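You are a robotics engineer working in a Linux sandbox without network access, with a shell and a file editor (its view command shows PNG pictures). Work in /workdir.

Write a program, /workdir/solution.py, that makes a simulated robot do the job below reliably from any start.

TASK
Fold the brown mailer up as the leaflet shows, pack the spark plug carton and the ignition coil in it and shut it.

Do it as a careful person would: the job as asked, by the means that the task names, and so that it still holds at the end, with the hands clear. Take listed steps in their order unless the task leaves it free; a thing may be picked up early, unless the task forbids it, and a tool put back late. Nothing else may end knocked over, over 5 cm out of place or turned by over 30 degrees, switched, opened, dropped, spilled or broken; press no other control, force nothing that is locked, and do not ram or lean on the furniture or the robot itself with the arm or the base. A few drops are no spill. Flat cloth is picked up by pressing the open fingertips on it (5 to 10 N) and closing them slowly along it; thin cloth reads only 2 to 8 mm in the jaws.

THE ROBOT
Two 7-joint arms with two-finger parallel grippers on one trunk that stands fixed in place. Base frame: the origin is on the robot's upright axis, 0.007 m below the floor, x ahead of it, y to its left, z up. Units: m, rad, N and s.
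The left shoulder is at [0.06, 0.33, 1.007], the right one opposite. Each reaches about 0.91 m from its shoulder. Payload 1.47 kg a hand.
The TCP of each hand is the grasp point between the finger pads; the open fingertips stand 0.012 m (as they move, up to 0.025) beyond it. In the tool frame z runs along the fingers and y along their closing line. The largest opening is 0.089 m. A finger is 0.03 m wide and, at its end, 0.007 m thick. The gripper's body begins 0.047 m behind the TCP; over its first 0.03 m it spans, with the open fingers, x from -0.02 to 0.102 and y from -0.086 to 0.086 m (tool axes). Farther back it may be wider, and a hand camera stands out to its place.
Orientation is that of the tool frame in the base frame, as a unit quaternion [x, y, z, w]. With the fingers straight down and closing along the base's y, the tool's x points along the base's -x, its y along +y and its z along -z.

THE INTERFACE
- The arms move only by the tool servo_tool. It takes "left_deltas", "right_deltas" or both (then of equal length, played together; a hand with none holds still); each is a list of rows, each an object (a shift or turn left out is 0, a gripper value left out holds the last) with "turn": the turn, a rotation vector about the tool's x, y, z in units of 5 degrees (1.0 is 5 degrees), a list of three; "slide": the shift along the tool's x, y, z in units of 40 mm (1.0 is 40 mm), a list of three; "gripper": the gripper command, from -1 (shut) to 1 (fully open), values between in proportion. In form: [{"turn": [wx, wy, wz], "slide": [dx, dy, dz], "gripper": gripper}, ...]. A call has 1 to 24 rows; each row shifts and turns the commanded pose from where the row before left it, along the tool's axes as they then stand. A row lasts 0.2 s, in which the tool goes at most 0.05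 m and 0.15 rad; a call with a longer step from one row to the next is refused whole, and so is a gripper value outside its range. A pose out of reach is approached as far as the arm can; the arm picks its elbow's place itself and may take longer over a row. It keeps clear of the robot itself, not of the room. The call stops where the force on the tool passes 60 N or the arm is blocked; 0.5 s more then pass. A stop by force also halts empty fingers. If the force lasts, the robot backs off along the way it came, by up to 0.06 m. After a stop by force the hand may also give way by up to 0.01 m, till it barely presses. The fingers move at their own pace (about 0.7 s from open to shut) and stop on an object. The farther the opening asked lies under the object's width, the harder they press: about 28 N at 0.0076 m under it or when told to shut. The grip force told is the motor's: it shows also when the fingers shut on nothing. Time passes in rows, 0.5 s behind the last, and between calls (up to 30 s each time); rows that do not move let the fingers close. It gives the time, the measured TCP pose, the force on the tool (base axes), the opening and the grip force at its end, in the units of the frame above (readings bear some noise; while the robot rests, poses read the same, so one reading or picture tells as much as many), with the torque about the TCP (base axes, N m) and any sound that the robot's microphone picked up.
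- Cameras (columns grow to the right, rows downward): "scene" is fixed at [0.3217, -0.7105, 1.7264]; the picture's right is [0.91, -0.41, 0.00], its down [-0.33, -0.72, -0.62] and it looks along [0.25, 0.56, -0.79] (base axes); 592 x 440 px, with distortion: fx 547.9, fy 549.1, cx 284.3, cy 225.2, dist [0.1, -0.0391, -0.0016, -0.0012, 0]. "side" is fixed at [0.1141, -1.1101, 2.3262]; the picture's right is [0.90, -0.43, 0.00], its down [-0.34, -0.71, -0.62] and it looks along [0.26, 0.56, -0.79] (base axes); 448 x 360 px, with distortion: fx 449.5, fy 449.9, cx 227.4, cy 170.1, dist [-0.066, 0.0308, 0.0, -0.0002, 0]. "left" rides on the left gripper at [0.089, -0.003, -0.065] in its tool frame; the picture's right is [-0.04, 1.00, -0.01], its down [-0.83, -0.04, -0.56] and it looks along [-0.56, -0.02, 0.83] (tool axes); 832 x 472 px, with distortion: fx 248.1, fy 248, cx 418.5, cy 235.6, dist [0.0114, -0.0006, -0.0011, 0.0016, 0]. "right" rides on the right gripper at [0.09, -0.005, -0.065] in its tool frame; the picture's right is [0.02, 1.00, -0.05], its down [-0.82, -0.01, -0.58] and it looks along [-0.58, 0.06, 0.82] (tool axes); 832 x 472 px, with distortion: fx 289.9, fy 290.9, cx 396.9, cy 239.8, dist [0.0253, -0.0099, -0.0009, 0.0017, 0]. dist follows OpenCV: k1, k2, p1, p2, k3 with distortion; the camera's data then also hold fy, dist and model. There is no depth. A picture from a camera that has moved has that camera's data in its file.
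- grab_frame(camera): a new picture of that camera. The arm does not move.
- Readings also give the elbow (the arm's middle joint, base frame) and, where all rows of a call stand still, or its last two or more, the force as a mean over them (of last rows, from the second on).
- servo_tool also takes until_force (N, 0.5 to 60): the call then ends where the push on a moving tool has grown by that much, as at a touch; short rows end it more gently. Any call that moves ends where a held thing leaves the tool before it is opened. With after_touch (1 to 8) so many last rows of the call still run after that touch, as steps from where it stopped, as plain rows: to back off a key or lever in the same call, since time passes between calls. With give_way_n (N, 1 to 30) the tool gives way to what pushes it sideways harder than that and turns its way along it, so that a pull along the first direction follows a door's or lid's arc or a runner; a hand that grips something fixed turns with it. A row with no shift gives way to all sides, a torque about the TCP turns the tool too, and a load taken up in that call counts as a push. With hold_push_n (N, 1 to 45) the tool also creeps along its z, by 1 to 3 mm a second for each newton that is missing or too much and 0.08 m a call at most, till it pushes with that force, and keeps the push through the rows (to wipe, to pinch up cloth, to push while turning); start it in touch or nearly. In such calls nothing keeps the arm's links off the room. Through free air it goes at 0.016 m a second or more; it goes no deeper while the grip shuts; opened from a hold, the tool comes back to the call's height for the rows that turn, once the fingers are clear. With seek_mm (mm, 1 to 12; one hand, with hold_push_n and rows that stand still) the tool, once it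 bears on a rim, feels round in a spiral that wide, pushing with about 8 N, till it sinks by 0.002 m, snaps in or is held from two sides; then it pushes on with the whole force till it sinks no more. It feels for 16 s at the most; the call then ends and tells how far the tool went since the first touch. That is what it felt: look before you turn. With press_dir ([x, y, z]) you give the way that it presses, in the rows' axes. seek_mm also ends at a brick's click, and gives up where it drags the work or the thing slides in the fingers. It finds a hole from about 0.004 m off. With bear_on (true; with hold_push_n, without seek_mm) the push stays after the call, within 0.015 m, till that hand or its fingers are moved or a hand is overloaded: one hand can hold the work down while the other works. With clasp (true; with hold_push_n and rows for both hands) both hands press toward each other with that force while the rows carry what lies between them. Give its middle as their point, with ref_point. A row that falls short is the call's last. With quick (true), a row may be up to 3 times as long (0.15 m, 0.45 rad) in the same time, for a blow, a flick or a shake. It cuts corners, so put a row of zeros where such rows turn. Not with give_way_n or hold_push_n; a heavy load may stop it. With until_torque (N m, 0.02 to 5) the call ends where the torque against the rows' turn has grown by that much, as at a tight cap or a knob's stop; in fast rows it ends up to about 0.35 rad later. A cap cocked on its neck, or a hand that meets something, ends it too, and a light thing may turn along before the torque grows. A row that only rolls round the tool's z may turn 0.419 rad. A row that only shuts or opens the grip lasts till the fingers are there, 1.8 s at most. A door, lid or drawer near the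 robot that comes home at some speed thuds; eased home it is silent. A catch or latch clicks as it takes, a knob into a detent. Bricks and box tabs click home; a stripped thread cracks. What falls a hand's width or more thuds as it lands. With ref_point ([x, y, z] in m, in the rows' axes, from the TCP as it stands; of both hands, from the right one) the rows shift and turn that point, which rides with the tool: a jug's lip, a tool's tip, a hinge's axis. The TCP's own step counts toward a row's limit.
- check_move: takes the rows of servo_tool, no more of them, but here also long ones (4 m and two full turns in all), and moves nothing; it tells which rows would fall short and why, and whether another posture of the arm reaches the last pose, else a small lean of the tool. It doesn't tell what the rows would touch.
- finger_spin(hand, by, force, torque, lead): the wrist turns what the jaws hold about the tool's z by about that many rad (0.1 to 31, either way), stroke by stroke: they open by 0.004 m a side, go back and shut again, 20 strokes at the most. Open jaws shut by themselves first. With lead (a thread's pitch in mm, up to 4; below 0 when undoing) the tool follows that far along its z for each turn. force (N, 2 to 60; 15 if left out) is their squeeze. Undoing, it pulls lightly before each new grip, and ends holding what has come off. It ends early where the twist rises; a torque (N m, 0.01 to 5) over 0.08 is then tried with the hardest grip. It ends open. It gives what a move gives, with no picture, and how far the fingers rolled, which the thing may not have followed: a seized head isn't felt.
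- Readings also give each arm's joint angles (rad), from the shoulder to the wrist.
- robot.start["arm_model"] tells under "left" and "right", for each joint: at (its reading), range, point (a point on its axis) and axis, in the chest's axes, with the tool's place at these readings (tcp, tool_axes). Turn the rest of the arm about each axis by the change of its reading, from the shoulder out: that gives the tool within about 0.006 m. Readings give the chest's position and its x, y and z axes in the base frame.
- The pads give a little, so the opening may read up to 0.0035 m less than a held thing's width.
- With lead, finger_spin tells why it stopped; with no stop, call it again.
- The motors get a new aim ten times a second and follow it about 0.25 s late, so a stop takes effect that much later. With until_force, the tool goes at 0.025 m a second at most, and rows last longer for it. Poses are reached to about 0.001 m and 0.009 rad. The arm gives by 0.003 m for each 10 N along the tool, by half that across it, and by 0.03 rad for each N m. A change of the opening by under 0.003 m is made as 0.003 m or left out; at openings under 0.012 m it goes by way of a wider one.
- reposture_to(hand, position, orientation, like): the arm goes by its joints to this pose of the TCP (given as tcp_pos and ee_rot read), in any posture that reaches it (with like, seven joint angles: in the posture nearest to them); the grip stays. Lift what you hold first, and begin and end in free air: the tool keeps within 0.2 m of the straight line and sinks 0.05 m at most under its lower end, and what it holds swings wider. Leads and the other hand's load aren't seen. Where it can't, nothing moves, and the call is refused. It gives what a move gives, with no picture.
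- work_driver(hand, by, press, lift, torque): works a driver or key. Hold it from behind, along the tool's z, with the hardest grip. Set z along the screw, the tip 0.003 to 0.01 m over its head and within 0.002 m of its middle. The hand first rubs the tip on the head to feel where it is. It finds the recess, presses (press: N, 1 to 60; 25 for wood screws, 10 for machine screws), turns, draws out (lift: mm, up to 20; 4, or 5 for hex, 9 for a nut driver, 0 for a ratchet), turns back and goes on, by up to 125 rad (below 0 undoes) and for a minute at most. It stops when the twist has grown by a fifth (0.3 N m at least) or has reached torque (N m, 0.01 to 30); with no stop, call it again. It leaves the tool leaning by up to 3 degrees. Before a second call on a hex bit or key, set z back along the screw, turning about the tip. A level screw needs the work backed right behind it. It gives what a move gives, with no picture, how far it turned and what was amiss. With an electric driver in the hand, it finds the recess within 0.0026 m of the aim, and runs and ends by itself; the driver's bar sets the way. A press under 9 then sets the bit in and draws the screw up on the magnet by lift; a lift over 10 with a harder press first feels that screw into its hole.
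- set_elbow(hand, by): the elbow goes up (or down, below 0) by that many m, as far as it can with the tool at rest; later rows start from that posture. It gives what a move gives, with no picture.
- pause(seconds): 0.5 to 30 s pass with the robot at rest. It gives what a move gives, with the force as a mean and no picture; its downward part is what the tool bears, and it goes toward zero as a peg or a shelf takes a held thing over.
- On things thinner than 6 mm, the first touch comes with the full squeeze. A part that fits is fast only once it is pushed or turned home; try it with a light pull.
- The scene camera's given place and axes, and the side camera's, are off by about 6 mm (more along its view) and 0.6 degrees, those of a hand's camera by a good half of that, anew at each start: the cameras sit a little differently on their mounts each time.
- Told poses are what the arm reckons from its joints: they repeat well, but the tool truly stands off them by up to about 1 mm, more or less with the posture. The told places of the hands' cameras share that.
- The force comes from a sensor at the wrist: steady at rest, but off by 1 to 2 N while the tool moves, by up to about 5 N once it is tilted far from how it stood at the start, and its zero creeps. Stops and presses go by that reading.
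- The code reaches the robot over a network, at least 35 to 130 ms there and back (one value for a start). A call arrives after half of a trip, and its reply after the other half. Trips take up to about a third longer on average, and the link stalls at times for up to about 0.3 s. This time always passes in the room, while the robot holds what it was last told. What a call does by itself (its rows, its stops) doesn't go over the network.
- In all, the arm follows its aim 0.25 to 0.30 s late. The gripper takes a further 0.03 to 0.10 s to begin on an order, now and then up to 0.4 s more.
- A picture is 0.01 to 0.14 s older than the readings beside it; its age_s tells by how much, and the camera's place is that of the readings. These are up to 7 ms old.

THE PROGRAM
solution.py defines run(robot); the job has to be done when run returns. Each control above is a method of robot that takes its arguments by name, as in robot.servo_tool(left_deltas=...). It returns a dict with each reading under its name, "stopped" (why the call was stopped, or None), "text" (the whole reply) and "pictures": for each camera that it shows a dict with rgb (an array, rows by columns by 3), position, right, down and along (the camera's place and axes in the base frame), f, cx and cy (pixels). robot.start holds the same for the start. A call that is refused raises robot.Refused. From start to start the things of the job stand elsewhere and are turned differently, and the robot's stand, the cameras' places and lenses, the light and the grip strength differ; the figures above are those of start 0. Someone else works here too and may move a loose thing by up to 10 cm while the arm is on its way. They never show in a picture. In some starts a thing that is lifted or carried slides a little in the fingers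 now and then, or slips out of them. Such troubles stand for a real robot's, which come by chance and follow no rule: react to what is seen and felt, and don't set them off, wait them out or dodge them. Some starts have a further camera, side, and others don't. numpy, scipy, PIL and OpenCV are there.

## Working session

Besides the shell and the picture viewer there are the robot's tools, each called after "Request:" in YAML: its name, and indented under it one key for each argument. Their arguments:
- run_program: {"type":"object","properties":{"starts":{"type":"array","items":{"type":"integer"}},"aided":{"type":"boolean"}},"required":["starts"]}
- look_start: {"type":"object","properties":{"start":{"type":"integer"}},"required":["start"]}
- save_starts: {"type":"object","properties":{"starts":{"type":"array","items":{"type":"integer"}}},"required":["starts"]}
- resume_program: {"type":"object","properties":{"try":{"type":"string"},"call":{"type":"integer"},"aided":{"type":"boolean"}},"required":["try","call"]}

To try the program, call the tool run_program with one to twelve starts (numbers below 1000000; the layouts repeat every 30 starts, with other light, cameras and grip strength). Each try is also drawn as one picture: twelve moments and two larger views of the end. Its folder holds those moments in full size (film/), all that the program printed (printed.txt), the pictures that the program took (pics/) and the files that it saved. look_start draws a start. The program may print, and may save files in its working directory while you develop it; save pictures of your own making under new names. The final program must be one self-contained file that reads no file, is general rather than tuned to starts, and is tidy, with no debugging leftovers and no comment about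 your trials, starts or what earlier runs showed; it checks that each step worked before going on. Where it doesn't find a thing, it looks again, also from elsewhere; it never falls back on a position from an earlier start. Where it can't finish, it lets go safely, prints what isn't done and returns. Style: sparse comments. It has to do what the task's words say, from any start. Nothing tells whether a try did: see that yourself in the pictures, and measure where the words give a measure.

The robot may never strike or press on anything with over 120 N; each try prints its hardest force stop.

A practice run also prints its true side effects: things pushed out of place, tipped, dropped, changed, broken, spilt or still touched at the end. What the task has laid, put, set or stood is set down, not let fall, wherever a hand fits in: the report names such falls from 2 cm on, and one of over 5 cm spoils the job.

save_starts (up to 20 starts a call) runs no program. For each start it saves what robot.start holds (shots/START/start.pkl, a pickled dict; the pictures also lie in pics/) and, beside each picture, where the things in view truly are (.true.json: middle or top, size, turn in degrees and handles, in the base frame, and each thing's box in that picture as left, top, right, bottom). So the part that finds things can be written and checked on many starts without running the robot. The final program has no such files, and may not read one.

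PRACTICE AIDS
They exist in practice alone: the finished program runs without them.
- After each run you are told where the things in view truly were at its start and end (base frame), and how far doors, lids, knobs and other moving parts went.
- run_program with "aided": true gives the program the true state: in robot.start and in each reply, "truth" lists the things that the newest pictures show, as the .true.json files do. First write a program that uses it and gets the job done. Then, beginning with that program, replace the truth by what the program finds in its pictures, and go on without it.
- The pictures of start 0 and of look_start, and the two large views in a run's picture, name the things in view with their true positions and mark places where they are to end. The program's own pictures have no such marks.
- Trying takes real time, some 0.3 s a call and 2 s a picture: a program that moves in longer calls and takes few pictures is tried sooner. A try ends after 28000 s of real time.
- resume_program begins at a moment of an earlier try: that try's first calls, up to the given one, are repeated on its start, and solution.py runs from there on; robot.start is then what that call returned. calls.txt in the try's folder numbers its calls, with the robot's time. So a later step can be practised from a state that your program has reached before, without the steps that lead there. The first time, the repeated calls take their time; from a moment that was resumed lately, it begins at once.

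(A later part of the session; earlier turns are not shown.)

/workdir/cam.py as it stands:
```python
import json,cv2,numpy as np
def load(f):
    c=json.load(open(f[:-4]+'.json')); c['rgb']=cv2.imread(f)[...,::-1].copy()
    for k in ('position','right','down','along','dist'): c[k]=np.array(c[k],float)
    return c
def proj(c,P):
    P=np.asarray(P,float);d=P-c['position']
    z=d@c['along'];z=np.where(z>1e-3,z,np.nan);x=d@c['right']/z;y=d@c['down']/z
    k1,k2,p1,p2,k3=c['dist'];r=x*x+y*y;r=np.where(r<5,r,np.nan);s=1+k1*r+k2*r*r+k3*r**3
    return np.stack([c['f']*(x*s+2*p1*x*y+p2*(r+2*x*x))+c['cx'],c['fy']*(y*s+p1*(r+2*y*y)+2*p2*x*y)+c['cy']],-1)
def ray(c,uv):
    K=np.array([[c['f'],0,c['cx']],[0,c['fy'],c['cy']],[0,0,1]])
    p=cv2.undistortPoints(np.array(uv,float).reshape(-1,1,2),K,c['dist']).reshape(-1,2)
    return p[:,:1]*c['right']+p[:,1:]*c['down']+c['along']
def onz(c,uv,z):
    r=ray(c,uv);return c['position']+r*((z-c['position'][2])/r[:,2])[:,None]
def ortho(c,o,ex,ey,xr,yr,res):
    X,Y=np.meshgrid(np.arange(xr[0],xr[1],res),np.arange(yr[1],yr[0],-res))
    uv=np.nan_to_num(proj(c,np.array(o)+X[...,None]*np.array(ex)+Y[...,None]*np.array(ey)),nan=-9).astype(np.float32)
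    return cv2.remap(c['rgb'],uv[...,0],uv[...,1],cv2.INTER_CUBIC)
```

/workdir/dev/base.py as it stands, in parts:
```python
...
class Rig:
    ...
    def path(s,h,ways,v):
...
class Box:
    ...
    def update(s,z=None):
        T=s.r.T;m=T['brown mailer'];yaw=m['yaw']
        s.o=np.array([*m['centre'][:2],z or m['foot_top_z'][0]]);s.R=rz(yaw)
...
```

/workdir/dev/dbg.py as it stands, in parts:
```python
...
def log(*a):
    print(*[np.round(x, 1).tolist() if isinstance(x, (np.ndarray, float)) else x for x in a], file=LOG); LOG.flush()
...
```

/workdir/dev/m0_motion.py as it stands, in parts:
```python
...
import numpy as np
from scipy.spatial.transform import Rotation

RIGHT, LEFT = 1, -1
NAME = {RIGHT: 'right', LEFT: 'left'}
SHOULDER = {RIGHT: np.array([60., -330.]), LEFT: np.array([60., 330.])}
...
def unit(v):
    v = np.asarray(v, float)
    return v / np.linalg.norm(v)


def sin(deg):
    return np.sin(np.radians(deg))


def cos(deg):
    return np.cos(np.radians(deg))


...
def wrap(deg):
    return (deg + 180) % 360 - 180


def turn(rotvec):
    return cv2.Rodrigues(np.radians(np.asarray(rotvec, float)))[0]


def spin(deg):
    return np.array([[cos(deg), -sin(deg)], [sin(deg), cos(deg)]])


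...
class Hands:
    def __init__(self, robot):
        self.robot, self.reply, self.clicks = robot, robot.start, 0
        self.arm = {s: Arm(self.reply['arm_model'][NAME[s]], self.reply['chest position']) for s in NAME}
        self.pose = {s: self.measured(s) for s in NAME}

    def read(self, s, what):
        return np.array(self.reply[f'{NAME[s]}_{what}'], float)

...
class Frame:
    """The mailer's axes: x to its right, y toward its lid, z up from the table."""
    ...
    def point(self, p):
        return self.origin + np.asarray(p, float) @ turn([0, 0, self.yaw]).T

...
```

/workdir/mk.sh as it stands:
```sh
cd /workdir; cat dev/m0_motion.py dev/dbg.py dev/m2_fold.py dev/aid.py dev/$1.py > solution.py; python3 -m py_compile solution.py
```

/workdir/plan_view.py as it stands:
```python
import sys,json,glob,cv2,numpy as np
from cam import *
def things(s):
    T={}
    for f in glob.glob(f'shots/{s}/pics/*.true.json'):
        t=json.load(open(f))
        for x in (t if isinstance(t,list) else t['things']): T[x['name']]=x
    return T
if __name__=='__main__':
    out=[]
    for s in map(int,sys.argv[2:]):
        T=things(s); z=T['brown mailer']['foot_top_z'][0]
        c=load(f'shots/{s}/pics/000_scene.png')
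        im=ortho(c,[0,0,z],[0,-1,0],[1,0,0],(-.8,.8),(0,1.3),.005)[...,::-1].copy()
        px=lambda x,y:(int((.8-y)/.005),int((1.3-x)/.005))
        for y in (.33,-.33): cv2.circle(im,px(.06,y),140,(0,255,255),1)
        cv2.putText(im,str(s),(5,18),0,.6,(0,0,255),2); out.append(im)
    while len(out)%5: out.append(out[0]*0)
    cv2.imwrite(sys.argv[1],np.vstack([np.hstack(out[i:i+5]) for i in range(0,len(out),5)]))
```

View /workdir/pics/a.png

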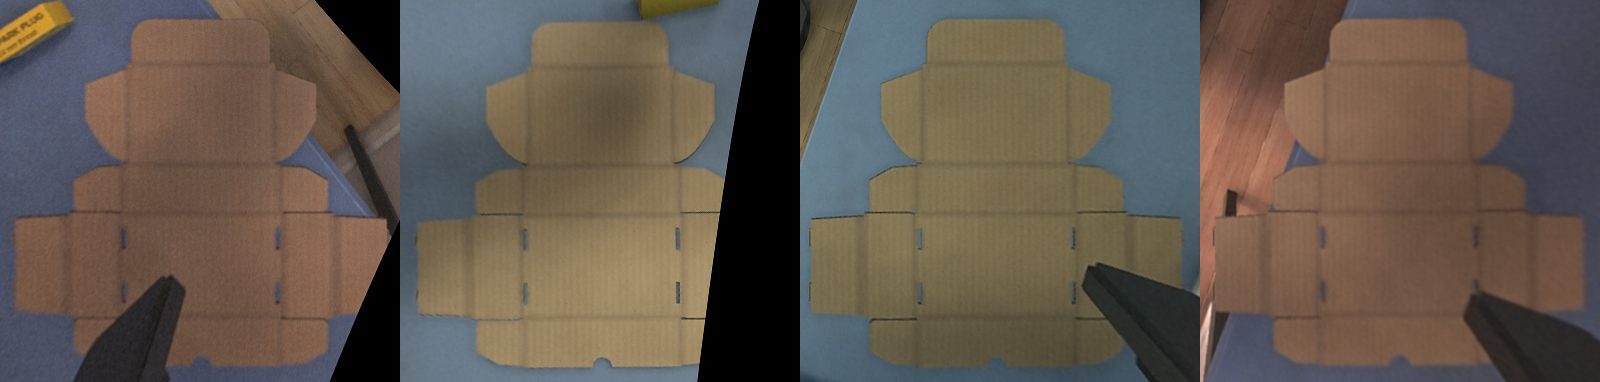

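```bash
cd /workdir && cat > dev/m1_sight.py <<'E'


def mirrored(half):
    return half + [(-x, y) for x, y in half[::-1]]


def strip(x0, x1, y0, y1):
    return [(x0, -y0), (x1, -y1), (x1, y1), (x0, y0)]


def cut_pattern():
    """Each panel of the flat mailer: the panel it hangs on, its hinge's foot, and its outline."""
    panels = {'base': (None, None, strip(-89.5, 89.5, 56.2, 56.2)),
              'front': ('base', (0, -56.2), mirrored([(10, -110.6), (86.7, -110.6), (86.7, -56.2)]) + [(0, -100)]),
              'back': ('base', (0, 56.2), mirrored([(86.7, 56.2), (86.7, 110.6)])),
              'lid': ('back', (0, 110.6), mirrored([(80, 110.6), (80, 220.3)])),
              'tuck': ('lid', (0, 220.3), mirrored([(75, 220.3), (75, 252), (73, 261), (66, 268), (57, 270)]))}
    ear = np.array([(86.7, 58.7), (137.7, 60.2), (137.7, 91.5), (112.7, 106.5), (86.7, 108.5)])
    wing = [(80, 112), (97, 118), (111, 131), (121, 148), (125, 165), (125, 200), (80, 216)]
    for s in NAME:
        for name, parent, hinge, outline in (
                ('front ear', 'front', 86.7, ear[::-1] * (1, -1)), ('back ear', 'back', 86.7, ear),
                ('outer', 'base', 89.5, strip(89.5, 144, 56.2, 56.2)), ('top', ('outer', s), 144, strip(144, 150, 54, 54)),
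                ('inner', ('top', s), 150, strip(150, 202, 54, 52)), ('wing', 'lid', 80, wing)):
            panels[name, s] = parent, (s * hinge, 0), (np.array(outline) * (s, 1))[::s]
    return panels


def along_outline(outline, spacing):
    """Points on a counter-clockwise outline, with their outward normals."""
    outline = np.array(outline, float)
    points, normals = [], []
    for a, b in zip(outline, np.roll(outline, -1, 0)):
        count = round(np.linalg.norm(b - a) / spacing)
        points += [a + (b - a) * (i + .5) / count for i in range(count)]
        normals += [spin(-90) @ unit(b - a)] * count
    return np.reshape(points, (-1, 2)), np.reshape(normals, (-1, 2))


PANELS = cut_pattern()


class View:
    """A picture. Its warmth is 0 on the table, about 1 on brown card and 2 on yellow."""

    def __init__(self, picture, mount):
        self.picture, self.mount = picture, mount
        light = np.log(cv2.GaussianBlur(np.float32(picture['rgb']), (0, 0), .8) + 6)
        warmth = light[..., 0] - light[..., 2]
        smooth = cv2.blur(warmth, (9, 9))
        table = smooth < np.percentile(smooth, 3) + .1
        self.warmth = (warmth - np.median(smooth[table])) / .73
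        self.dark = np.median(light[..., 2][table]) - light[..., 2]
        self.bare = np.float32((cv2.blur(self.warmth, (3, 3)) < .2) & (self.dark < .9))

    def camera(self):
        told = np.array([self.picture[k] for k in ('right', 'down', 'along')])
        return np.array(self.picture['position']) * 1000 + self.mount[:3] @ told, turn(self.mount[3:]) @ told

    def project(self, points):
        place, R = self.camera()
        x, y, z = np.moveaxis((points - place) @ R.T, -1, 0)
        z = np.where(z > .42 * np.hypot(x, y), z, np.nan)
        x, y = x / z, y / z
        c, r = self.picture, x * x + y * y
        k1, k2, p1, p2, k3 = c['dist']
        k = 1 + r * (k1 + r * (k2 + r * k3))
        return np.stack([c['cx'] + c['f'] * (x * k + 2 * p1 * x * y + p2 * (r + 2 * x * x)),
                         c['cy'] + c['fy'] * (y * k + 2 * p2 * x * y + p1 * (r + 2 * y * y))], -1)


def sample(image, pixels, outside=np.nan):
    pixels = np.nan_to_num(pixels, nan=-9)
    return ndimage.map_coordinates(image, [pixels[..., 1], pixels[..., 0]], order=1, cval=outside)


class Shape(dict):
    """Flat slabs whose places follow from the named values; it is fitted by its outline against the table."""

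    def set_outlines(self, outlines, spacing):
        self.outlines = [np.array(o, float) for o in outlines]
        rims = [along_outline(o, spacing) for o in outlines]
        self.slab = np.concatenate([[i] * len(p) for i, (p, _) in enumerate(rims)]).astype(int)
        self.rim, self.outward = (np.pad(np.vstack(a), ((0, 0), (0, 1))) for a in zip(*rims))

    def frame(self):
        return Frame([self['x'], self['y'], self['z']], self['yaw'])

    def placed(self, slab, points):
        A, shift = self.slabs()
        return np.einsum('nij,nj->ni', A[slab], points) + shift[slab]

    def covers(self, project, size):
        mask = np.zeros(size, np.uint8)
        for outline, A, shift in zip(self.outlines, *self.slabs()):
            pixels = project(np.vstack([outline @ A[:, :2].T + shift + z * A[:, 2] for z in (-.5, .5)]))
            pixels = pixels[np.isfinite(pixels[:, 0])]
            if len(pixels):
                cv2.fillConvexPoly(mask, cv2.convexHull(np.int32(pixels.round())), 1)
        return mask

    def silhouette(self, view):
        A = self.slabs()[0][self.slab]
        sight = view.camera()[0] - self.placed(self.slab, self.rim)
        outward = np.einsum('nij,nj->ni', A, self.outward)
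        face = -.5 * np.sign((sight * outward).sum(1) * (sight * A[:, :, 2]).sum(1))
        rim = self.rim + np.outer(face, [0, 0, 1])
        points = self.placed(self.slab, rim)
        pixels = view.project(points)
        normal = (view.project(points + 1e-4 * np.cross(outward, A[:, :, 2])) - pixels) @ spin(90)
        normal *= (np.sign((normal * (view.project(points + 1e-3 * outward) - pixels)).sum(1))
                   / np.linalg.norm(normal, axis=1))[:, None]
        keep = sample(np.float32(self.covers(view.project, view.bare.shape)), pixels + 5 * normal) < .1
        return self.slab[keep], rim[keep], pixels[keep], normal[keep]

    def edges(self, view, reach):
        slab, rim, pixels, normal = self.silhouette(view)
        image, way = self.shows(view), np.arange(-reach, reach + 1.)
        level = sample(image, pixels[:, None] + way[:, None] * normal[:, None]) - .5
        far = np.where((level[:, :-1] > 0) & (level[:, 1:] <= 0), abs(way[1:] - .5), np.inf)
        i, k = np.arange(len(far)), far.argmin(1)
        found = pixels + normal * (way[k] + level[i, k] / (level[i, k] - level[i, k + 1] + 1e-9))[:, None]
        good = np.isfinite(far[i, k]) & (sample(image, found - 3 * normal) > .7) & (sample(view.bare, found + 4 * normal) > .5)
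        wrong = ~good & (sample(view.bare, pixels - 3 * normal) > .5)
        return slab[good], rim[good], found[good], normal[good], wrong.sum()

    def agreement(self, views):
        """How many outline points the pictures confirm, and how many they contradict."""
        edges = [self.edges(view, 3) for view in views]
        return sum(len(e[0]) for e in edges), sum(e[4] for e in edges)

    def fit(self, views, spreads, mounts=(), reaches=(14, 8, 4, 3)):
        free = [(self, key, spread) for key, spread in spreads.items()]
        free += [(mount, i, 3 if i < 3 else .4) for mount in mounts for i in range(6)]
        gone = np.zeros(len(free))
        for reach in reaches:
            edges = [self.edges(view, reach) for view in views]

            def misses():
                return np.concatenate([((view.project(self.placed(*e[:2])) - e[2]) * e[3]).sum(1) for view, e in zip(views, edges)])

            miss, slopes, step = misses(), [], np.zeros(len(free))
            for owner, key, spread in free:
                owner[key] += 1e-3 * spread
                slopes.append(np.nan_to_num(misses() - miss) * 1e3)
                owner[key] -= 1e-3 * spread
            slopes = np.array(slopes)
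            for _ in range(5):
                weighted = slopes * .2 / (1 + ((miss + step @ slopes) * 3 / reach) ** 2)
                step = -np.linalg.solve(weighted @ slopes.T + np.eye(len(free)), weighted @ miss + gone)
            for (owner, key, spread), change in zip(free, step):
                owner[key] += change * spread
            gone += step

    def search(self, views, reach, turns, cell=4):
        """Tries every shift within reach at each of these turns, and takes the best."""
        n, start, best = int(reach / cell), dict(self), (-np.inf,)
        wide = n + 320 // cell
        grid = np.stack(np.meshgrid(*[np.arange(-wide, wide + 1) * cell] * 2, [0], indexing='ij'), -1)[:, :, 0]
        layers = {}
        for yaw in start['yaw'] + np.array(turns):
            self['yaw'], score = yaw, np.zeros((2 * n + 1,) * 2)
            for view in views:
                slab, rim, _, normal = self.silhouette(view)
                points = self.placed(slab, rim) - self.frame().origin
                for side in (-1, 1):
                    for x, y, z in np.int32(((points + side * 7 * normal @ view.camera()[1][:2]) / cell).round()):
                        if (view, z) not in layers:
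                            pixels = view.project(grid + self.frame().origin + [0, 0, z * cell])
                            layers[view, z] = sample((self.shows(view) > .7) - view.bare, pixels, 0)
                        score -= side * layers[view, z][wide + x - n:wide + x + n + 1, wide + y - n:wide + y + n + 1]
            best = max(best, (score.max(), yaw, *np.unravel_index(score.argmax(), score.shape)))
        self.update(yaw=best[1], x=start['x'] + (best[2] - n) * cell, y=start['y'] + (best[3] - n) * cell)


class Mailer(Shape):
    def __init__(self, **values):
        super().__init__(dict.fromkeys(PANELS, 0.), **values)
        self.set_outlines([outline for _, _, outline in PANELS.values()], 5)
        self.known = None

    def shows(self, view):
        return view.warmth

    def slabs(self):
        if self.known != self:
            places = {None: (turn([0, 0, self['yaw']]), self.frame().point([0, 0, 1.2]))}
            for name, (parent, hinge, _) in PANELS.items():
                R, shift = places[parent]
                if hinge:
                    foot = np.r_[hinge, 0]
                    fold = turn(self[name] * unit([foot[1], -foot[0], 0]))
                    R, shift = R @ fold, shift + R @ (foot - fold @ foot)
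                places[name] = R, shift
            self.known = dict(self)
            self.places = np.array([places[n][0] * [1, 1, 2.4] for n in PANELS]), np.array([places[n][1] for n in PANELS])
        return self.places


class Item(Shape):
    def __init__(self, **values):
        super().__init__(values)
        self.set_outlines([strip(-.5, .5, .5, .5)], 1 / 14)

    def shows(self, view):
        return 1.2 * view.warmth + .5 * np.clip(view.dark - .2, 0, 1)

    def slabs(self):
        size = [self['length'], self['width'], self['height']]
        return (turn([0, 0, self['yaw']]) * size)[None], self.frame().point([[0, 0, size[2] / 2]])
E
sed -i 's/^from scipy.spatial.transform import Rotation/from scipy import ndimage\nfrom scipy.spatial.transform import Rotation/' dev/m0_motion.py
cat > lib.py <<'E'
import json,glob,os,time,sys
for f in ('m0_motion','m1_sight','m1b_push'):
    if os.path.exists(f'/workdir/dev/{f}.py'): exec(compile(open(f'/workdir/dev/{f}.py').read(),f,'exec'))
def pic(f):
    c=json.load(open(f[:-4]+'.json')); c['rgb']=cv2.imread(f)[...,::-1].copy(); return c
def draw(shapes,v,scale=1):
    im=cv2.resize(v.picture['rgb'][...,::-1].copy(),None,fx=scale,fy=scale)
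    for m in shapes:
        for p in m.silhouette(v)[2]: cv2.circle(im,tuple(np.int32((p+.5)*scale).tolist()),1,(0,0,255),-1)
        for p in m.edges(v,3)[2]: cv2.circle(im,tuple(np.int32((p+.5)*scale).tolist()),1,(0,255,0),-1)
    return im
def sheet(f,ims,cols):
    h,w=max(i.shape[0] for i in ims),max(i.shape[1] for i in ims)
    ims=[np.pad(i,((0,h-i.shape[0]),(0,w-i.shape[1]),(0,0))) for i in ims]
    while len(ims)%cols: ims.append(ims[0]*0)
    cv2.imwrite(f,np.vstack([np.hstack(ims[i:i+cols]) for i in range(0,len(ims),cols)]))
np.set_printoptions(precision=1,suppress=True,linewidth=170)
E
cat > t_find.py <<'E'
from lib import *
from plan_view import things
res={}
for s in range(30):
    T=things(s)['brown mailer']; t=time.time()
    V=[View(pic(f'shots/{s}/pics/000_{h}.png'),np.zeros(6)) for h in ('left','right')]
    m=Mailer(x=550.,y=0.,z=742.,yaw=0.)
    m.search(V,400,range(-180,180,5),6); t1=time.time()-t
    m.fit(V,dict(x=30,y=30,yaw=10,z=10),[v.mount for v in V],(20,14,8,4,3))
    print(s,np.array([m['x'],m['y'],m['z']+1.2])-np.array(T['centre'])*1000,round(wrap(m['yaw']-T['yaw']),1),m.agreement(V),'%.1f %.1f'%(t1,time.time()-t),end=' | ' if s%2==0 else '\n')
    for v in V:
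        sl,rim,found,nor,_=m.edges(v,6)
        for a,r,f,n in zip(sl,rim,found,nor):
            k=np.where((m.slab==a)&(abs(m.rim[:,:2]-r[:2]).sum(1)<1e-6))[0][0]
            p0,p1=v.project(m.placed([a,a],np.array([r,r+m.outward[k]])))
            g=(p1-p0)@n
            if g>.55: res.setdefault(k,[]).append((f-p0)@n/g)
names=list(PANELS)
for i,n in enumerate(names):
    if n[-1]==-1: continue
    print(n,' '.join('(%.0f,%.0f)%+.1f'%(*m.rim[k,:2],np.median(res[k])) for k in sorted(res)[::1] if m.slab[k]==i and len(res[k])>4 and m.rim[k,0]>0 and (k%2==0 or n[0] in('wing','t'))))
E
python3 t_find.py
```

```text
0 [ 0.4 -0.8  0.2] 0.2 (514, np.int64(0)) 1.0 1.1 | 1 [-3.4  0.4 -0.1] -0.5 (350, np.int64(0)) 1.0 1.0
2 [-0.3  3.   1.3] -0.0 (427, np.int64(0)) 1.0 1.1 | 3 [ 1.2 -1.2 -1.4] -0.3 (460, np.int64(0)) 1.1 1.1
4 [2.  0.  3.4] 0.4 (501, np.int64(0)) 1.0 1.0 | 5 [0.6 0.2 0.9] -0.1 (400, np.int64(0)) 0.9 1.0
6 [-0.4  2.4 -0.8] 0.1 (348, np.int64(0)) 0.8 0.9 | 7 [-4.  -0.3  5.2] 0.3 (396, np.int64(0)) 1.1 1.1
8 [-3.9  3.6  3.8] -0.2 (425, np.int64(0)) 1.1 1.2 | 9 [ 1.1  0.1 -0.5] -0.6 (466, np.int64(0)) 1.1 1.1
10 [1.7 1.9 3.7] 0.5 (500, np.int64(0)) 0.9 0.9 | 11 [ 0.3  2.4 -0.3] 0.2 (509, np.int64(0)) 1.0 1.1
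12 [-1.6  2.2  1.3] -0.6 (516, np.int64(0)) 1.2 1.2 | 13 [-1.3 -2.4  1.5] 0.1 (377, np.int64(0)) 1.2 1.2
14 [-4.  -0.9 -1.2] -0.1 (548, np.int64(0)) 1.1 1.1 | 15 [-0.5  0.   0.1] 0.0 (467, np.int64(0)) 1.1 1.2
16 [ 0.2  4.4 -6.2] 0.2 (393, np.int64(0)) 1.2 1.2 | 17 [-2.4 -1.2  3.4] -0.4 (483, np.int64(0)) 1.1 1.1
18 [-3.6  1.2 -3.9] 0.4 (341, np.int64(0)) 1.2 1.2 | 19 [ 1.1  1.  -0.5] 0.0 (495, np.int64(0)) 1.2 1.2
20 [-2.6  2.1 -0.2] 0.0 (471, np.int64(0)) 1.2 1.2 | 21 [ 2.7 -1.5 -0.5] 0.5 (559, np.int64(0)) 1.2 1.2
22 [-2.4  2.2  3.6] 0.1 (398, np.int64(0)) 1.0 1.0 | 23 [ 6.4  1.3 -2.6] 0.3 (292, np.int64(0)) 1.0 1.1
24 [0.3 4.6 0.1] 0.3 (441, np.int64(0)) 1.1 1.2 | 25 [-0.9  0.6  1.4] -0.2 (528, np.int64(0)) 1.2 1.2
26 [ 1.   1.2 -2.7] 0.2 (381, np.int64(0)) 0.7 0.8 | 27 [-3.6  1.6  3.1] 0.4 (449, np.int64(0)) 1.1 1.2
28 [-2.6 -0.5  1.8] 0.3 (448, np.int64(0)) 1.1 1.2 | 29 [-4.6 -3.   4.6] -0.2 (437, np.int64(0)) 1.1 1.1
base 
front (13,-111)-0.6 (23,-111)-0.1 (33,-111)-0.2 (43,-111)-0.1 (53,-111)-0.2 (64,-111)-0.2 (74,-111)-0.2 (84,-111)-0.5 (8,-109)-2.6
back 
lid (80,218)+0.0
tuck (75,223)+1.3 (75,228)+0.2 (75,234)+0.2 (75,239)+0.2 (75,244)+0.2 (75,249)+0.0 (74,254)-0.7 (74,259)-1.6 (71,263)-1.8 (68,266)-1.8 (64,268)-1.5 (59,270)-0.8 (55,270)-0.4 (50,270)-0.1 (45,270)-0.1 (40,270)-0.1 (35,270)-0.0 (30,270)+0.1 (25,270)+0.0 (20,270)-0.1 (15,270)-0.0 (10,270)-0.0 (5,270)+0.0
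('front ear', 1) (89,-108)+0.4 (100,-108)+0.3 (110,-107)+0.2 (119,-103)+0.8 (127,-98)+1.0 (136,-93)+1.0 (138,-84)+0.2 (138,-73)+0.3 (138,-63)-0.4
('back ear', 1) (138,68)+0.6 (138,78)+0.7 (138,89)+0.5 (131,95)+1.5 (123,100)+1.2 (115,105)+0.9 (105,107)+0.5 (94,108)+0.3
('outer', 1) (142,-56)+0.7 (144,54)+0.6
('top', 1) (147,-54)+0.2
('inner', 1) (153,-54)-0.5 (163,-54)-0.7 (173,-53)-0.7 (184,-53)-0.9 (194,-52)-1.2 (202,-50)-1.1 (202,-40)+1.0 (202,-30)+1.7 (202,-20)+0.8 (202,-10)-0.3 (202,0)-0.3 (202,10)-0.4 (202,20)+1.1 (202,30)+1.8 (202,40)+0.8 (202,50)-1.0 (194,52)-1.1 (184,53)-0.9 (173,53)-0.8 (163,54)-0.6 (153,54)-0.6
('wing', 1) (91,116)-0.3 (95,117)-1.7 (99,120)-1.9 (102,123)-1.7 (106,126)-1.9 (109,129)-2.4 (112,133)-2.4 (115,137)-2.1 (117,142)-1.8 (120,146)-1.7 (122,151)-0.8 (123,156)+0.6 (124,162)+0.9 (125,168)+0.5 (125,172)+0.5 (125,178)+0.6 (125,182)+0.5 (125,188)+0.4 (125,192)+0.4 (125,198)-0.5 (123,201)-0.8 (118,202)-0.5 (114,204)-0.5 (109,206)-0.5 (105,207)-0.5 (100,209)-0.5 (96,210)-0.6 (91,212)-0.5 (87,214)-0.5 (82,215)+0.2
```

```bash
cd /workdir && python3 - <<'E'
s=open('dev/m1_sight.py').read()
s=s.replace("mirrored([(10, -110.6), (86.7, -110.6), (86.7, -56.2)]) + [(0, -100)]","mirrored([(5, -101), (11, -110.6), (86.7, -110.6), (86.7, -56.2)])")
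s=s.replace("(75, 252), (73, 261), (66, 268), (57, 270)","(75, 250), (72, 259), (65, 266), (55, 270)")
s=s.replace("(137.7, 60.2), (137.7, 91.5), (112.7, 106.5)","(138, 60.2), (138, 92.5), (112.7, 107)")
s=s.replace("(97, 118), (111, 131), (121, 148), (125, 165), (125, 200), (80, 216)","(93, 117), (107, 130), (119, 147), (125, 159), (125, 199), (80, 215.5)")
s=s.replace("strip(150, 202, 54, 52)","strip(150, 202, 53.5, 51)")
s+='''

class Table:
    """A map of the table top. Its frame stands on the middle of the front edge, with y pointing inward."""
    CELL = 3
    GRID = np.stack(np.meshgrid(np.arange(0, 1400, CELL), np.arange(-1000, 1200, CELL)), -1)

    def __init__(self, views, mailer):
        bare = self.plans(views, mailer['z'], lambda view: view.bare)
        top = ndimage.binary_opening(np.nansum(bare, 0) > .5 * np.isfinite(bare).sum(0), iterations=4)
        parts, _ = ndimage.label(top | self.under(mailer, 15))
        top &= parts == sample(parts, self.cells(mailer.frame().origin))
        middle, size, yaw = cv2.minAreaRect(np.float32(self.GRID[top]))
        quarters = round((yaw + 90) / 90)
        self.length, self.depth = np.roll(size, quarters)
        self.frame = Frame([*middle, mailer['z']], yaw - 90 * quarters)
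        self.frame.origin = self.frame.point([0, -self.depth / 2, 0])

    def cells(self, points):
        return (points[..., :2] - self.GRID[0, 0]) / self.CELL

    def plans(self, views, z, image):
        points = np.dstack([self.GRID, np.full(self.GRID.shape[:2], z)])
        return np.array([sample(image(view), view.project(points)) for view in views])

    def under(self, shape, margin):
        return self.distance_from(shape.covers(self.cells, self.GRID.shape[:2])) <= margin

    def distance_from(self, mask):
        return cv2.distanceTransform(np.uint8(mask == 0), cv2.DIST_L2, 5) * self.CELL

    def inside(self, points):
        """How far points lie from the table's nearer end, and behind its front edge."""
        x, y = np.moveaxis((points[..., :2] - self.frame.origin[:2]) @ spin(self.frame.yaw), -1, 0)
        return self.length / 2 - abs(x), y

    def find_items(self, views, mailer):
        bare = self.plans(views, mailer['z'] + 6, lambda view: view.bare * (view.dark < .75))
        yellow = np.nansum(self.plans(views, mailer['z'] + 12, lambda view: np.sign(view.warmth - 1.3)), 0) > 0
        ends, front = self.inside(self.GRID)
        taken = (np.nansum(bare, 0) < .5) & (ends > 0) & (front > 0) & (front < self.depth) & ~self.under(mailer, 4)
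        parts, count = ndimage.label(ndimage.binary_opening(taken, iterations=2))
        items, fixed = {}, np.zeros_like(taken)
        for part in sorted((parts == i for i in range(1, count + 1)), key=np.sum):
            (x, y), size, yaw = cv2.minAreaRect(np.float32(self.GRID[part]))
            if max(size) > 135:
                fixed |= part & (ends > 60)
            elif max(size) > 35 and min(size) > 15 and min(self.inside(np.array([x, y]))) > 20:
                name = 'carton' if yellow[part].mean() > .3 else 'coil'
                item = Item(x=x, y=y, z=mailer['z'], yaw=yaw + 90 * (size[1] > size[0]), **SIZES[name])
                item.fit(views, dict(x=20, y=20, yaw=20, length=8, width=4, height=2), reaches=(8, 5, 3))
                item.score = np.dot(item.agreement(views), (1, -2))
                if item.score > (items[name].score if name in items else 25):
                    items[name] = item
        self.room = self.distance_from(fixed)
        return items
'''
s=s.replace("PANELS = cut_pattern()\n","PANELS = cut_pattern()\nSIZES = {'carton': dict(length=88., width=26., height=26.), 'coil': dict(length=62., width=40., height=17.)}\n")
open('dev/m1_sight.py','w').write(s)
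E
cat > dev/m1b_push.py <<'E'


def turned(v, deg):
    return np.stack([v[..., 0] * cos(deg) - v[..., 1] * sin(deg), v[..., 0] * sin(deg) + v[..., 1] * cos(deg)], -1)


def carried(places, point):
    return places[..., :2] + turned(np.asarray(point, float), places[..., 2])


class Push:
    """Two fingertips push a straight edge of the flat mailer, which slides along an arc that friction sets."""
    BALANCE, SPREAD = np.array([0, 57.]), 125
    EDGES = [(203.5, 0, 180, 53), (172, 52.5, -93, 32), (172, -52.5, 93, 32), (0, -110.6, 90, 80), (48, -110.6, 90, 44),
             (0, 270, -90, 80), (125, 179, 180, 20), (104, 206.7, -110, 20)]

    def __init__(self, s, edge, offset, slant):
        self.point, self.heading, self.gap = np.array([s * edge[0], edge[1]]), 90 + s * (edge[2] - 90), edge[3]
        arm = self.point + spin(self.heading) @ [0, offset * self.gap] - self.BALANCE
        force = spin(self.heading + slant)[:, 0]
        rate = (arm[0] * force[1] - arm[1] * force[0] + 1e-3) / self.SPREAD ** 2
        pole = self.BALANCE + spin(90) @ force / rate
        turns = np.degrees(np.arange(0, 170, 12) / np.linalg.norm(self.point - pole)) * np.sign(rate)
        self.way = np.c_[pole - turned(pole, turns), turns]
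        self.tip = self.point - 16 * spin(self.heading)[:, 0]

    def places(self, starts):
        return np.dstack([carried(starts[:, None], self.way[:, :2]), starts[:, None, 2] + self.way[:, 2]])

    def possible(self, places, table):
        """The hand that can push as far as each place, or 0."""
        tip, middle = carried(places, self.tip), carried(places, self.BALANCE)
        ends, front = table.inside(middle)
        room = np.minimum(sample(table.room, table.cells(middle), 0), ends)
        fine = (front > np.minimum(70, front[:, :1] - 1)) & (room > np.minimum(250, room[:, :1] - 1)) & (table.inside(tip)[0] > 150)
        for side in (-1, 1):
            front = table.inside(carried(places, self.tip + spin(self.heading) @ [0, side * (self.gap / 2 + 3)]))[1]
            fine &= (front < -22) | (np.minimum.accumulate(front, 1) > 26) | (np.gradient(front, axis=1) < -3)
        hand = np.zeros(fine.shape, int)
        for s in NAME:
            near = (abs(np.linalg.norm(tip - SHOULDER[s], axis=-1) - 480) < 210) & (s * tip[..., 1] < 80)
            hand[np.minimum.accumulate(fine & near, 1)] = s
        hand[:, 0] = 0
        return hand


PUSHES = [Push(s, edge, offset, slant) for edge in Push.EDGES for s in (NAME if edge[0] else [RIGHT])
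          for offset in (-.4, 0, .4) for slant in (-12, 0, 12)]


def misplacement(places, goal):
    """Under 1 is near enough."""
    shift = (places[..., :2] - goal[:2]) @ spin(goal[2])
    return np.sqrt((shift[..., 0] / 24) ** 2 + (shift[..., 1] / 14) ** 2 + (wrap(places[..., 2] - goal[2]) / 7) ** 2)


def plan_pushes(start, goal, table):
    """A beam search for the fewest pushes; each is its hand, the push and the places that the mailer passes."""
    starts, plans, best = start[None], [[]], (np.inf, [])
    for depth in range(9):
        places = np.array([push.places(starts) for push in PUSHES])
        hands = np.array([push.possible(p, table) for push, p in zip(PUSHES, places)])
        ends, index = places[hands != 0], np.argwhere(hands)
        if not len(ends):
            break
        miss = misplacement(ends, goal)
        order = np.argsort(miss)
        order = order[np.sort(np.unique(ends[order] // [16, 16, 7] @ [1, 1e3, 1e6], return_index=True)[1])[:300]]
        starts, plans = ends[order], [plans[n] + [(hands[k, n, i], PUSHES[k], places[k, n, :i + 1].copy())] for k, n, i in index[order]]
        if miss.min() + .25 * depth < best[0]:
            best = miss.min() + .25 * depth, plans[0]
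        if miss.min() < .6:
            break
    return best[1]
E
cat > t_plan.py <<'E'
from lib import *
from plan_view import things
out=[]
for s in map(int,sys.argv[1:]):
    T=things(s); t=time.time()
    V=[View(pic(f'shots/{s}/pics/000_{h}.png'),np.zeros(6)) for h in ('left','right','scene')]
    m=Mailer(x=550.,y=0.,z=742.,yaw=0.)
    m.search(V[:2],400,range(-180,180,5),6)
    m.fit(V,dict(x=30,y=30,yaw=10,z=10),[v.mount for v in V],(20,14,8,4,3))
    tb=Table(V,m); it=tb.find_items(V,m); t1=time.time()-t
    e=tb.frame.origin[0]
    goal=np.r_[tb.frame.point([0,np.clip(520-e,45,84),0])[:2],tb.frame.yaw]
    P=plan_pushes(np.array([m['x'],m['y'],m['yaw']]),goal,tb)
    print(s,tb.frame.origin[:2].round(),round(tb.frame.yaw),round(tb.length),[(n[:3],*np.round(np.r_[np.array([i['x'],i['y']])-np.array(T[k]['centre'][:2])*1000,wrap(2*(i['yaw']-T[k]['yaw']))/2]).astype(int).tolist()) for n,i in it.items() for k in T if k.endswith(n)],len(P),'%.2f'%misplacement(P[-1][2][-1],goal) if P else '-','%.1f %.1f'%(t1,time.time()-t))
E
python3 t_plan.py $(seq 0 29)
```

```text
Traceback (most recent call last):
  File "/workdir/t_plan.py", line 10, in <module>
    tb=Table(V,m); it=tb.find_items(V,m); t1=time.time()-t
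  File "m1_sight", line 223, in __init__
  File "m1_sight", line 75, in sample
RuntimeError: input and output rank must be > 0
```

```bash
cd /workdir && sed -i 's/self.cells(mailer.frame().origin))/self.cells(mailer.frame().origin[None]))/' dev/m1_sight.py && (python3 t_plan.py $(seq 0 14) > /tmp/a.txt & python3 t_plan.py $(seq 15 29) > /tmp/b.txt; wait; cat /tmp/a.txt /tmp/b.txt)
```

```text
0 [401. -42.] -88 1020 [('car', 1, -2, 0)] 3 0.06 1.3 1.7
1 [320.  21.] -88 1017 [('coi', 1, 1, 0), ('car', -7, -1, -1)] 2 0.09 1.3 1.6
2 [435.  81.] -83 1014 [('car', 0, 0, 1)] 3 0.08 1.5 1.8
3 [413. -24.] -85 1013 [('coi', 2, -4, 0), ('car', 2, -2, 1)] 3 0.10 1.5 1.9
4 [ 447. -108.] -95 1016 [('car', 0, 1, -1)] 3 0.48 1.5 1.8
5 [456. -58.] -92 1016 [('coi', 4, 2, -2), ('car', -5, 0, 0)] 2 0.17 1.4 1.5
6 [432.  50.] -85 1011 [('coi', 1, -1, 1), ('car', 1, -3, 0)] 2 0.35 1.1 1.3
7 [487. -30.] -94 1014 [('coi', -3, -1, -1), ('car', -3, 0, 0)] 2 0.25 1.5 1.7
8 [437. -42.] -96 1018 [('coi', 0, 1, 1), ('car', -4, 4, -1)] 3 0.08 1.5 1.9
9 [402.  79.] -86 1010 [('coi', 7, -2, -1), ('car', 2, -6, 0)] 2 0.31 1.5 1.7
10 [ 449. -105.] -96 1015 [('coi', 6, 3, 0), ('car', -3, 3, 0)] 2 0.50 1.2 1.3
11 [440. -62.] -93 1012 [('coi', -1, 3, -1), ('car', 2, 0, 0)] 3 0.13 1.4 1.8
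12 [421. -71.] -94 1015 [('coi', -3, -1, 0), ('car', -2, 2, 0)] 2 0.09 1.5 1.6
13 [467. -65.] -91 1016 [('coi', -2, -1, -4), ('car', 0, -1, 0)] 4 0.07 1.5 2.2
14 [380.  51.] -92 1013 [('coi', -2, 3, 0), ('car', -2, -2, 0)] 4 0.06 1.6 2.3
15 [451. -54.] -92 1012 [('coi', 6, 4, 0), ('car', 1, 2, 0)] 2 0.13 1.4 1.5
16 [461. -49.] -96 1025 [('car', 3, 4, 0)] 4 0.08 1.4 2.2
17 [430.  27.] -93 1008 [('car', -4, 2, -1)] 3 0.08 1.4 1.8
18 [484.  35.] -94 1015 [('coi', -4, 2, 0), ('car', -3, 0, -1)] 4 0.12 1.5 2.2
19 [420.  30.] -97 1021 [('coi', 0, 2, 0), ('car', 1, -3, -1)] 3 0.04 1.5 1.9
20 [444. -63.] -92 1017 [('coi', -1, 6, 1), ('car', -3, 2, -1)] 4 0.23 1.5 2.1
21 [284.  59.] -91 1011 [('coi', 4, 1, 0), ('car', -2, 0, 0)] 2 0.10 1.5 1.7
22 [ 458. -108.] -96 1015 [('coi', -3, 2, 1), ('car', -1, 3, 0)] 4 0.24 1.3 2.0
23 [404. 231.] -50 1012 [('car', 4, 1, 1)] 2 0.07 1.4 1.5
24 [449.  33.] -86 1021 [('coi', 1, 1, 0), ('car', 0, 2, 0)] 3 0.07 1.4 1.7
25 [383.  68.] -91 1019 [('coi', 4, 3, 0), ('car', -1, 1, 1)] 2 0.42 1.4 1.6
26 [462.  31.] -87 1018 [('car', 1, -2, 0)] 5 6.68 1.0 2.6
27 [394.  56.] -90 1019 [('coi', 0, 4, 0), ('car', -2, 4, -1)] 5 0.04 1.4 2.6
28 [220.  28.] -89 1012 [('coi', -6, 3, -1), ('car', -2, 0, 0)] 3 6.66 1.6 3.3
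29 [444. -34.] -88 1019 [('coi', -1, 3, 0), ('car', -5, -2, -1)] 3 0.05 1.4 1.8
```

```bash
cd /workdir && for r in 018 019 020 021 027; do echo $r; cut -c1-150 runs/${r}_start7/log.txt | sed -E 's/call [0-9]+ t //; s/0\.73[89]\]|0\.74\]//' | head -22; done; cat runs/019_start7/trace.txt | cut -c1-140 | head -24
```

```text
018
begin 0.0 [0.593, -0.028,  -100.0 0 
{1: np.float64(-0.4583962213473569), -1: np.float64(-1.1585423901856302)}
pushed 24.3 [0.529, -0.023,  -93.0 0 
base up 38.4 [0.554, -0.025, 0.785] -93.0 55 bw=55 fw=6 lbe=1 low=1 row=1
base rest 41.7 [0.534, -0.024, 0.76] -93.0 22 bw=22 fw=1 lbe=1 low=1 row=1
held 49.9 [0.531, -0.024,  -93.0 0 bw=20 fw=1 lbe=1 low=1 row=1
front over 68.8 [0.533, -0.025,  -92.0 0 bw=20 fw=147 lbe=1 lfe=-28 rfe=-28
front rest 71.2 [0.533, -0.025,  -92.0 0 bw=20 fw=87 lbe=1 lfe=-13 rfe=-13
back up 81.1 [0.533, -0.025,  -92.0 0 bw=68 fw=87 l=8 lbe=1 lfe=-13 rlw=10
back rest 82.8 [0.533, -0.025,  -92.0 0 bw=30 fw=87 l=1 lbe=1 lfe=-13 rlw=1
held 89.4 [0.531, -0.024,  -92.0 0 bw=29 lbe=1 lfe=-13 rlw=1
back over 104.2 [0.531, -0.024,  -92.0 0 bw=38 fw=87 lfe=-13 rfe=-13
back rest 109.5 [0.531, -0.024,  -92.0 0 bw=38 fw=87 lfe=-13 llw=-1 rlw=42
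end 110.8 [0.531, -0.024,  -92.0 0 bw=38 fw=87 lfe=-13 llw=-1 rlw=42
019
begin 71.3 [0.533, -0.025,  -92.0 0 bw=20 fw=87 lbe=1 lfe=-13 rfe=-13
  ! 76.1 ['right hand out of reach, approached as far as the arm can: row 1']
back up 83.9 [0.533, -0.025,  -92.0 0 bw=74 fw=87 l=10 lbe=1 lfe=-13 tf=2
back rest 86.5 [0.533, -0.025,  -92.0 0 bw=31 fw=87 l=1 lbe=1 lfe=-13 tf=1
held 93.2 [0.532, -0.024,  -92.0 0 bw=31 fw=87 l=1 lbe=1 lfe=-13 tf=1
b120 97.1 [0.532, -0.024, 0.743] -92.0 2 bw=111 l=8 lfe=-13 low=2 rfe=-13 tf=1
b135 101.4 [0.548, -0.02,  -88.0 0 bw=141 fw=87 l=11 lbe=-5 lfe=-13 rbe=-5
back over 113.3 [0.548, -0.02,  -88.0 0 bw=155 fw=85 l=-1 lbe=-49 lfe=-13 rbe=-49
back rest 118.2 [0.548, -0.02,  -88.0 0 bw=93 fw=84 l=2 lbe=-24 lfe=-13 rbe=-24 riw=1
end 119.7 [0.548, -0.02,  -88.0 0 bw=93 fw=84 l=2 lbe=-24 lfe=-13 rfe=-13 riw=1
020
begin 119.7 [0.548, -0.02,  -88.0 0 bw=93 fw=84 l=2 lbe=-24 lfe=-13 rfe=-13 riw=1
held 129.6 [0.546, -0.021,  -88.0 0 bw=93 fw=84 l=2 lbe=-24 lfe=-13 riw=1 rwt=1
ear over 141.7 [0.546, -0.021,  -88.0 0 bw=83 lbe=-24 lfe=-13 rbe=140 rfe=-13 riw=1 rwt=1
ear rest 143.8 [0.546, -0.021,  -88.0 0 lbe=-24 lfe=-13 rbe=81 rfe=-13 riw=1 rwt=1
ear over 154.2 [0.547, -0.021,  -88.0 0 fw=82 lbe=-24 lfe=-13 rbe=81 rfe=142 riw=1 rwt=1
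ear rest 156.1 [0.547, -0.021,  -88.0 0 lbe=-24 lfe=-13 rbe=81 rfe=82 riw=1 rwt=1
  ! 157.2 ['stopped in row 2 (left hand): the held thing left the tool; the commanded pose is now the measured one']
021
begin 157.2 [0.547, -0.02,  -88.0 0 lbe=-24 lfe=-13 rbe=81 rfe=82 riw=1 rwt=1
held 173.9 [0.547, -0.021,  -88.0 0 bw=81 fw=79 l=2 lfe=-13 rbe=81 rfe=82
ear over 187.0 [0.547, -0.021,  -88.0 0 bw=83 l=2 lbe=139 lfe=-13 rbe=81 rfe=82
ear rest 190.0 [0.547, -0.021,  -88.0 0 l=2 lbe=80 lfe=-13 rbe=81 rfe=82
ear over 201.2 [0.547, -0.021,  -88.0 0 fw=82 lbe=80 lfe=141 rbe=81 rfe=82
ear rest 203.1 [0.547, -0.021,  -88.0 0 lbe=80 lfe=81 rbe=81 rfe=82
nudged 208.9 [0.547, -0.021,  -88.0 0 bw=92 fw=80 l=8 lbe=80 rbe=81 rfe=82 tf=1
nudge rest 212.1 [0.547, -0.021,  -88.0 0 bw=92 fw=80 l=3 lfe=81 rbe=81 rfe=82
  ! 213.4 ['stopped in row 2 (right hand): the held thing left the tool; the commanded pose is now the measured one']
free 214.6 [0.547, -0.021,  -88.0 0 bw=92 fw=80 l=3 rbe=81 rfe=82 tf=1
pinch 2.4
pinched 218.5 [0.547, -0.021,  -88.0 0 bw=89 fw=90 l=2 lbe=80 lfe=81 rbe=80 rfe=82
tipped 221.2 [0.547, -0.022, 0.759] -88.0 9 bw=89 fw=84 l=2 lfe=81 rbe=80 rfe=82 row=4 rwt=2
side up 226.3 [0.547, -0.022,  -88.0 0 fw=90 l=2 lbe=90 lfe=90 liw=8 low=90 lwt=9 rbe=80 rfe=82 row=1 rwt=1
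side rest 228.5 [0.547, -0.021,  -88.0 0 bw=84 fw=90 l=2 lfe=86 liw=1 lwt=1 rbe=80 rfe=82 riw=1 row=1 rwt=1
before roll 232.7 [0.547, -0.021,  -88.0 0 bw=83 fw=90 l=2 lfe=86 liw=1 low=43 lwt=1 rbe=80 rfe=82 row=1 rwt=1
over 236.2 [0.548, -0.023,  -88.0 0 bw=82 fw=90 l=2 lbe=90 lfe=90 liw=12 low=90 lwt=60 rbe=80 rfe=82 row=1
down 238.1 [0.547, -0.022,  -88.0 0 bw=83 fw=90 l=2 lbe=90 lfe=90 liw=39 low=90 lwt=82 rbe=80 rfe=82 row=1
near 240.7 [0.547, -0.022,  -88.0 0 bw=85 fw=90 l=2 lbe=90 lfe=90 liw=67 low=90 lwt=95 rbe=80 rfe=82 row=1
squeezed 242.8 [0.547, -0.022,  -88.0 0 bw=85 fw=90 lbe=89 lfe=90 liw=87 low=89 lwt=82 rbe=80 rfe=82 row=1 rwt=1
rolled 244.8 [0.547, -0.022,  -88.0 0 fw=90 l=2 lbe=82 lfe=87 liw=44 low=50 lwt=49 rbe=80 rfe=82 row=1 rwt=1
027
begin 252.3 [0.548, -0.016,  -87.0 0 lbe=90 lfe=90 liw=85 low=90 lwt=96 rbe=80 rfe=82 riw=1 rwt=1
free 259.5 [0.548, -0.016,  -87.0 0 lbe=90 lfe=90 liw=85 low=90 lwt=96 rbe=80 rfe=82 riw=1 rwt=1
pinch 2.4
pinched 263.8 [0.549, -0.016,  -87.0 0 bw=88 fw=90 l=2 lbe=90 lfe=90 liw=85 low=90 lwt=94 rbe=80 rfe=82
tipped 266.5 [0.55, -0.015, 0.754] -87.0 9 bw=88 fw=90 l=2 lbe=90 lfe=90 liw=85 low=90 lwt=94 rfe=82 riw=1 rwt=1
side up 271.7 [0.55, -0.016,  -87.0 0 bw=88 fw=90 lbe=90 liw=85 low=90 lwt=94 rbe=90 rfe=90 riw=7 row=90 rwt=8
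home 284.4 [0.552, -0.02,  -87.0 0 bw=88 fw=90 l=2 lbe=90 liw=85 low=90 lwt=94 riw=108 row=90 rwt=72 tf=1
  ! 286.9 ['heard: click, click']
pinned 286.9 [0.552, -0.017,  -88.0 0 bw=89 fw=90 l=2 lbe=90 liw=85 low=90 lwt=94 riw=97 row=90 rwt=84 tf=1
pressed 290.1 [0.552, -0.018,  -88.0 0 bw=89 fw=90 l=2 lbe=90 liw=85 low=90 lwt=94 riw=96 row=90 rwt=84 tf=1
locked 292.6 [0.552, -0.018,  -88.0 0 bw=89 fw=90 l=2 lbe=90 liw=85 low=90 lwt=94 riw=95 row=90 rwt=84 tf=1
free 295.2 [0.552, -0.018,  -88.0 0 l=2 lbe=90 lfe=90 liw=85 low=90 lwt=94 riw=95 row=90 rwt=84 tf=1
wing pinched 2.4 300.3 [0.552, -0.017,  -88.0 1 bw=89 fw=90 l=1 lbe=90 liw=85 lwt=94 riw=95 row=90 rwt=84 tf=1
tuck over 306.0 [0.551, -0.018, 0.741] -88.0 1 bw=89 fw=90 l=2 lbe=90 liw=85 lwt=94 riw=95 row=90 rwt=84 tf=73
clamped 6.5 310.2 [0.552, -0.017, 0.741] -88.0 2 bw=90 l=2 lbe=90 liw=85 low=90 lwt=94 riw=95 row=90 rwt=84 tf=172
wing over 323.4 [0.56, -0.015, 0.747] -87.0 5 bw=90 fw=90 l=7 lbe=90 liw=85 lwt=94 riw=95 rlw=122 row=90 rwt=84 tf=172
wing rest 325.8 [0.558, -0.015,  -88.0 1 bw=90 l=4 lbe=90 liw=85 low=90 lwt=94 riw=95 rlw=71 row=90 rwt=84 tf=172
tuck rest 329.4 [0.558, -0.015,  -88.0 0 fw=90 l=2 lbe=90 liw=85 low=90 lwt=94 riw=95 rlw=71 row=90 rwt=84 tf=104
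free 336.4 [0.558, -0.015,  -88.0 0 l=2 lbe=90 lfe=90 liw=85 low=90 lwt=94 riw=95 rlw=71 row=90 rwt=84 tf=104
clamped 7.1 342.1 [0.559, -0.015, 0.742] -88.0 2 bw=90 fw=90 l=3 lbe=90 liw=85 lwt=94 riw=95 rlw=71 row=90 rwt=84 tf=172
wing over 355.1 [0.565, -0.021, 0.742] -89.0 3 bw=90 l=4 lbe=90 lfe=90 liw=85 llw=122 low=90 lwt=94 rbe=90 riw=95 rlw=71 rwt=84 tf=172
wing rest 357.5 [0.562, -0.016,  -87.0 0 bw=90 l=1 lbe=90 lfe=90 liw=85 llw=71 low=90 lwt=94 rbe=90 rlw=71 rwt=84 tf=172
74.6 r tip 239.9 -8.4 150.1 | err -0.1 1.6 0.1 0 -0 0 | F 0.1 0.2 -0.1 | w 0.0 | q -1.4 0.7 1.6 2.2 -0.6 1.1 -1.0 | el -0.51 
76.1 r tip 239.7 -8.5 150.2 | err -0.3 1.5 0.2 0 0 0 | F -0.0 0.1 0.1 | w 0.0 | q -1.4 0.2 1.5 2.2 -0.0 0.9 -1.4 | el -0.38 
78.5 r tip 124.3 254.2 43.9 | err -0.7 1.8 -0.9 -0 0 0 | F 1.0 0.2 0.1 | w 0.0 | q -0.6 1.3 1.0 1.3 -0.1 0.7 -1.7 | el -0.45 
83.9 r tip 72.8 93.7 193.3 | err -1.2 1.2 -0.2 -0 0 0 | F 1.1 0.8 0.1 | w 0.0 | q -1.0 0.8 1.4 2.1 0.0 0.4 -1.5 | el -0.49 
86.5 r tip 72.9 239.0 75.4 | err -1.1 1.5 -0.2 -0 0 0 | F 0.8 0.0 -0.2 | w 0.0 | q -0.5 1.2 1.0 1.4 -0.1 0.6 -1.6 | el -0.43 
88.0 l tip -35.0 6.9 71.2 | err -3.2 -5.1 -18.7 0 1 -0 | F 0.3 -0.1 -0.3 | w 0.0 | q 0.6 0.4 -0.1 1.9 0.4 0.7 1.8 | el 0.24 
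90.0 l tip -166.5 16.0 13.4 | err -0.2 1.0 0.5 -0 -0 -0 | F -0.1 -0.2 0.2 | w 0.0 | q 0.4 0.5 -0.1 2.0 0.4 0.6 1.5 | el 0.26 
91.6 l tip -166.5 15.5 5.1 | err -0.2 0.5 10.2 -0 -0 -0 | F -0.1 0.1 0.2 | w 0.0 | q 0.4 0.5 -0.1 2.0 0.5 0.6 1.5 | el 0.26 STOP
93.2 l tip -166.3 15.8 4.2 | err 0.2 0.2 -0.8 -0 -1 -0 | F -0.7 -7.5 28.9 | w 0.0 | q 0.4 0.5 -0.1 2.1 0.4 0.6 1.5 | el 0.26 
97.1 r tip 71.5 -23.7 179.1 | err -2.5 2.2 0.1 -0 0 0 | F 1.5 0.7 0.3 | w 0.0 | q -1.4 0.8 1.7 2.5 0.0 0.2 -1.4 | el -0.51 
101.4 r tip 40.3 33.3 43.1 | err 0.3 1.6 2.8 -0 -0 -0 | F 0.4 0.4 5.4 | w 0.0 | q 0.1 0.6 0.5 1.7 -0.3 1.0 0.7 | el -0.29 
102.7 r tip 38.6 35.2 34.1 | err -1.4 2.4 13.1 -0 -0 -0 | F 3.1 -4.8 21.9 | w 0.0 | q 0.1 0.7 0.5 1.7 -0.3 0.9 0.7 | el -0.29 
116.4 r tip 60.7 134.2 50.5 | err 0.7 -0.8 0.5 0 0 -0 | F 0.3 0.3 0.2 | w 0.0 | q -0.1 0.8 0.5 1.5 -0.2 0.8 0.4 | el -0.33 
118.2 r tip 221.0 133.7 110.5 | err 1.0 -1.3 0.5 0 -0 -0 | F 0.5 0.2 0.0 | w 0.0 | q -0.4 0.6 0.6 1.6 -0.1 1.0 0.1 | el -0.39 
119.7 r tip 241.3 -11.9 149.8 | err 1.3 -1.9 -0.2 -0 -0 0 | F 1.0 0.3 -0.2 | w 0.0 | q -0.6 0.0 0.7 2.2 0.2 0.9 -0.0 | el -0.33 
```

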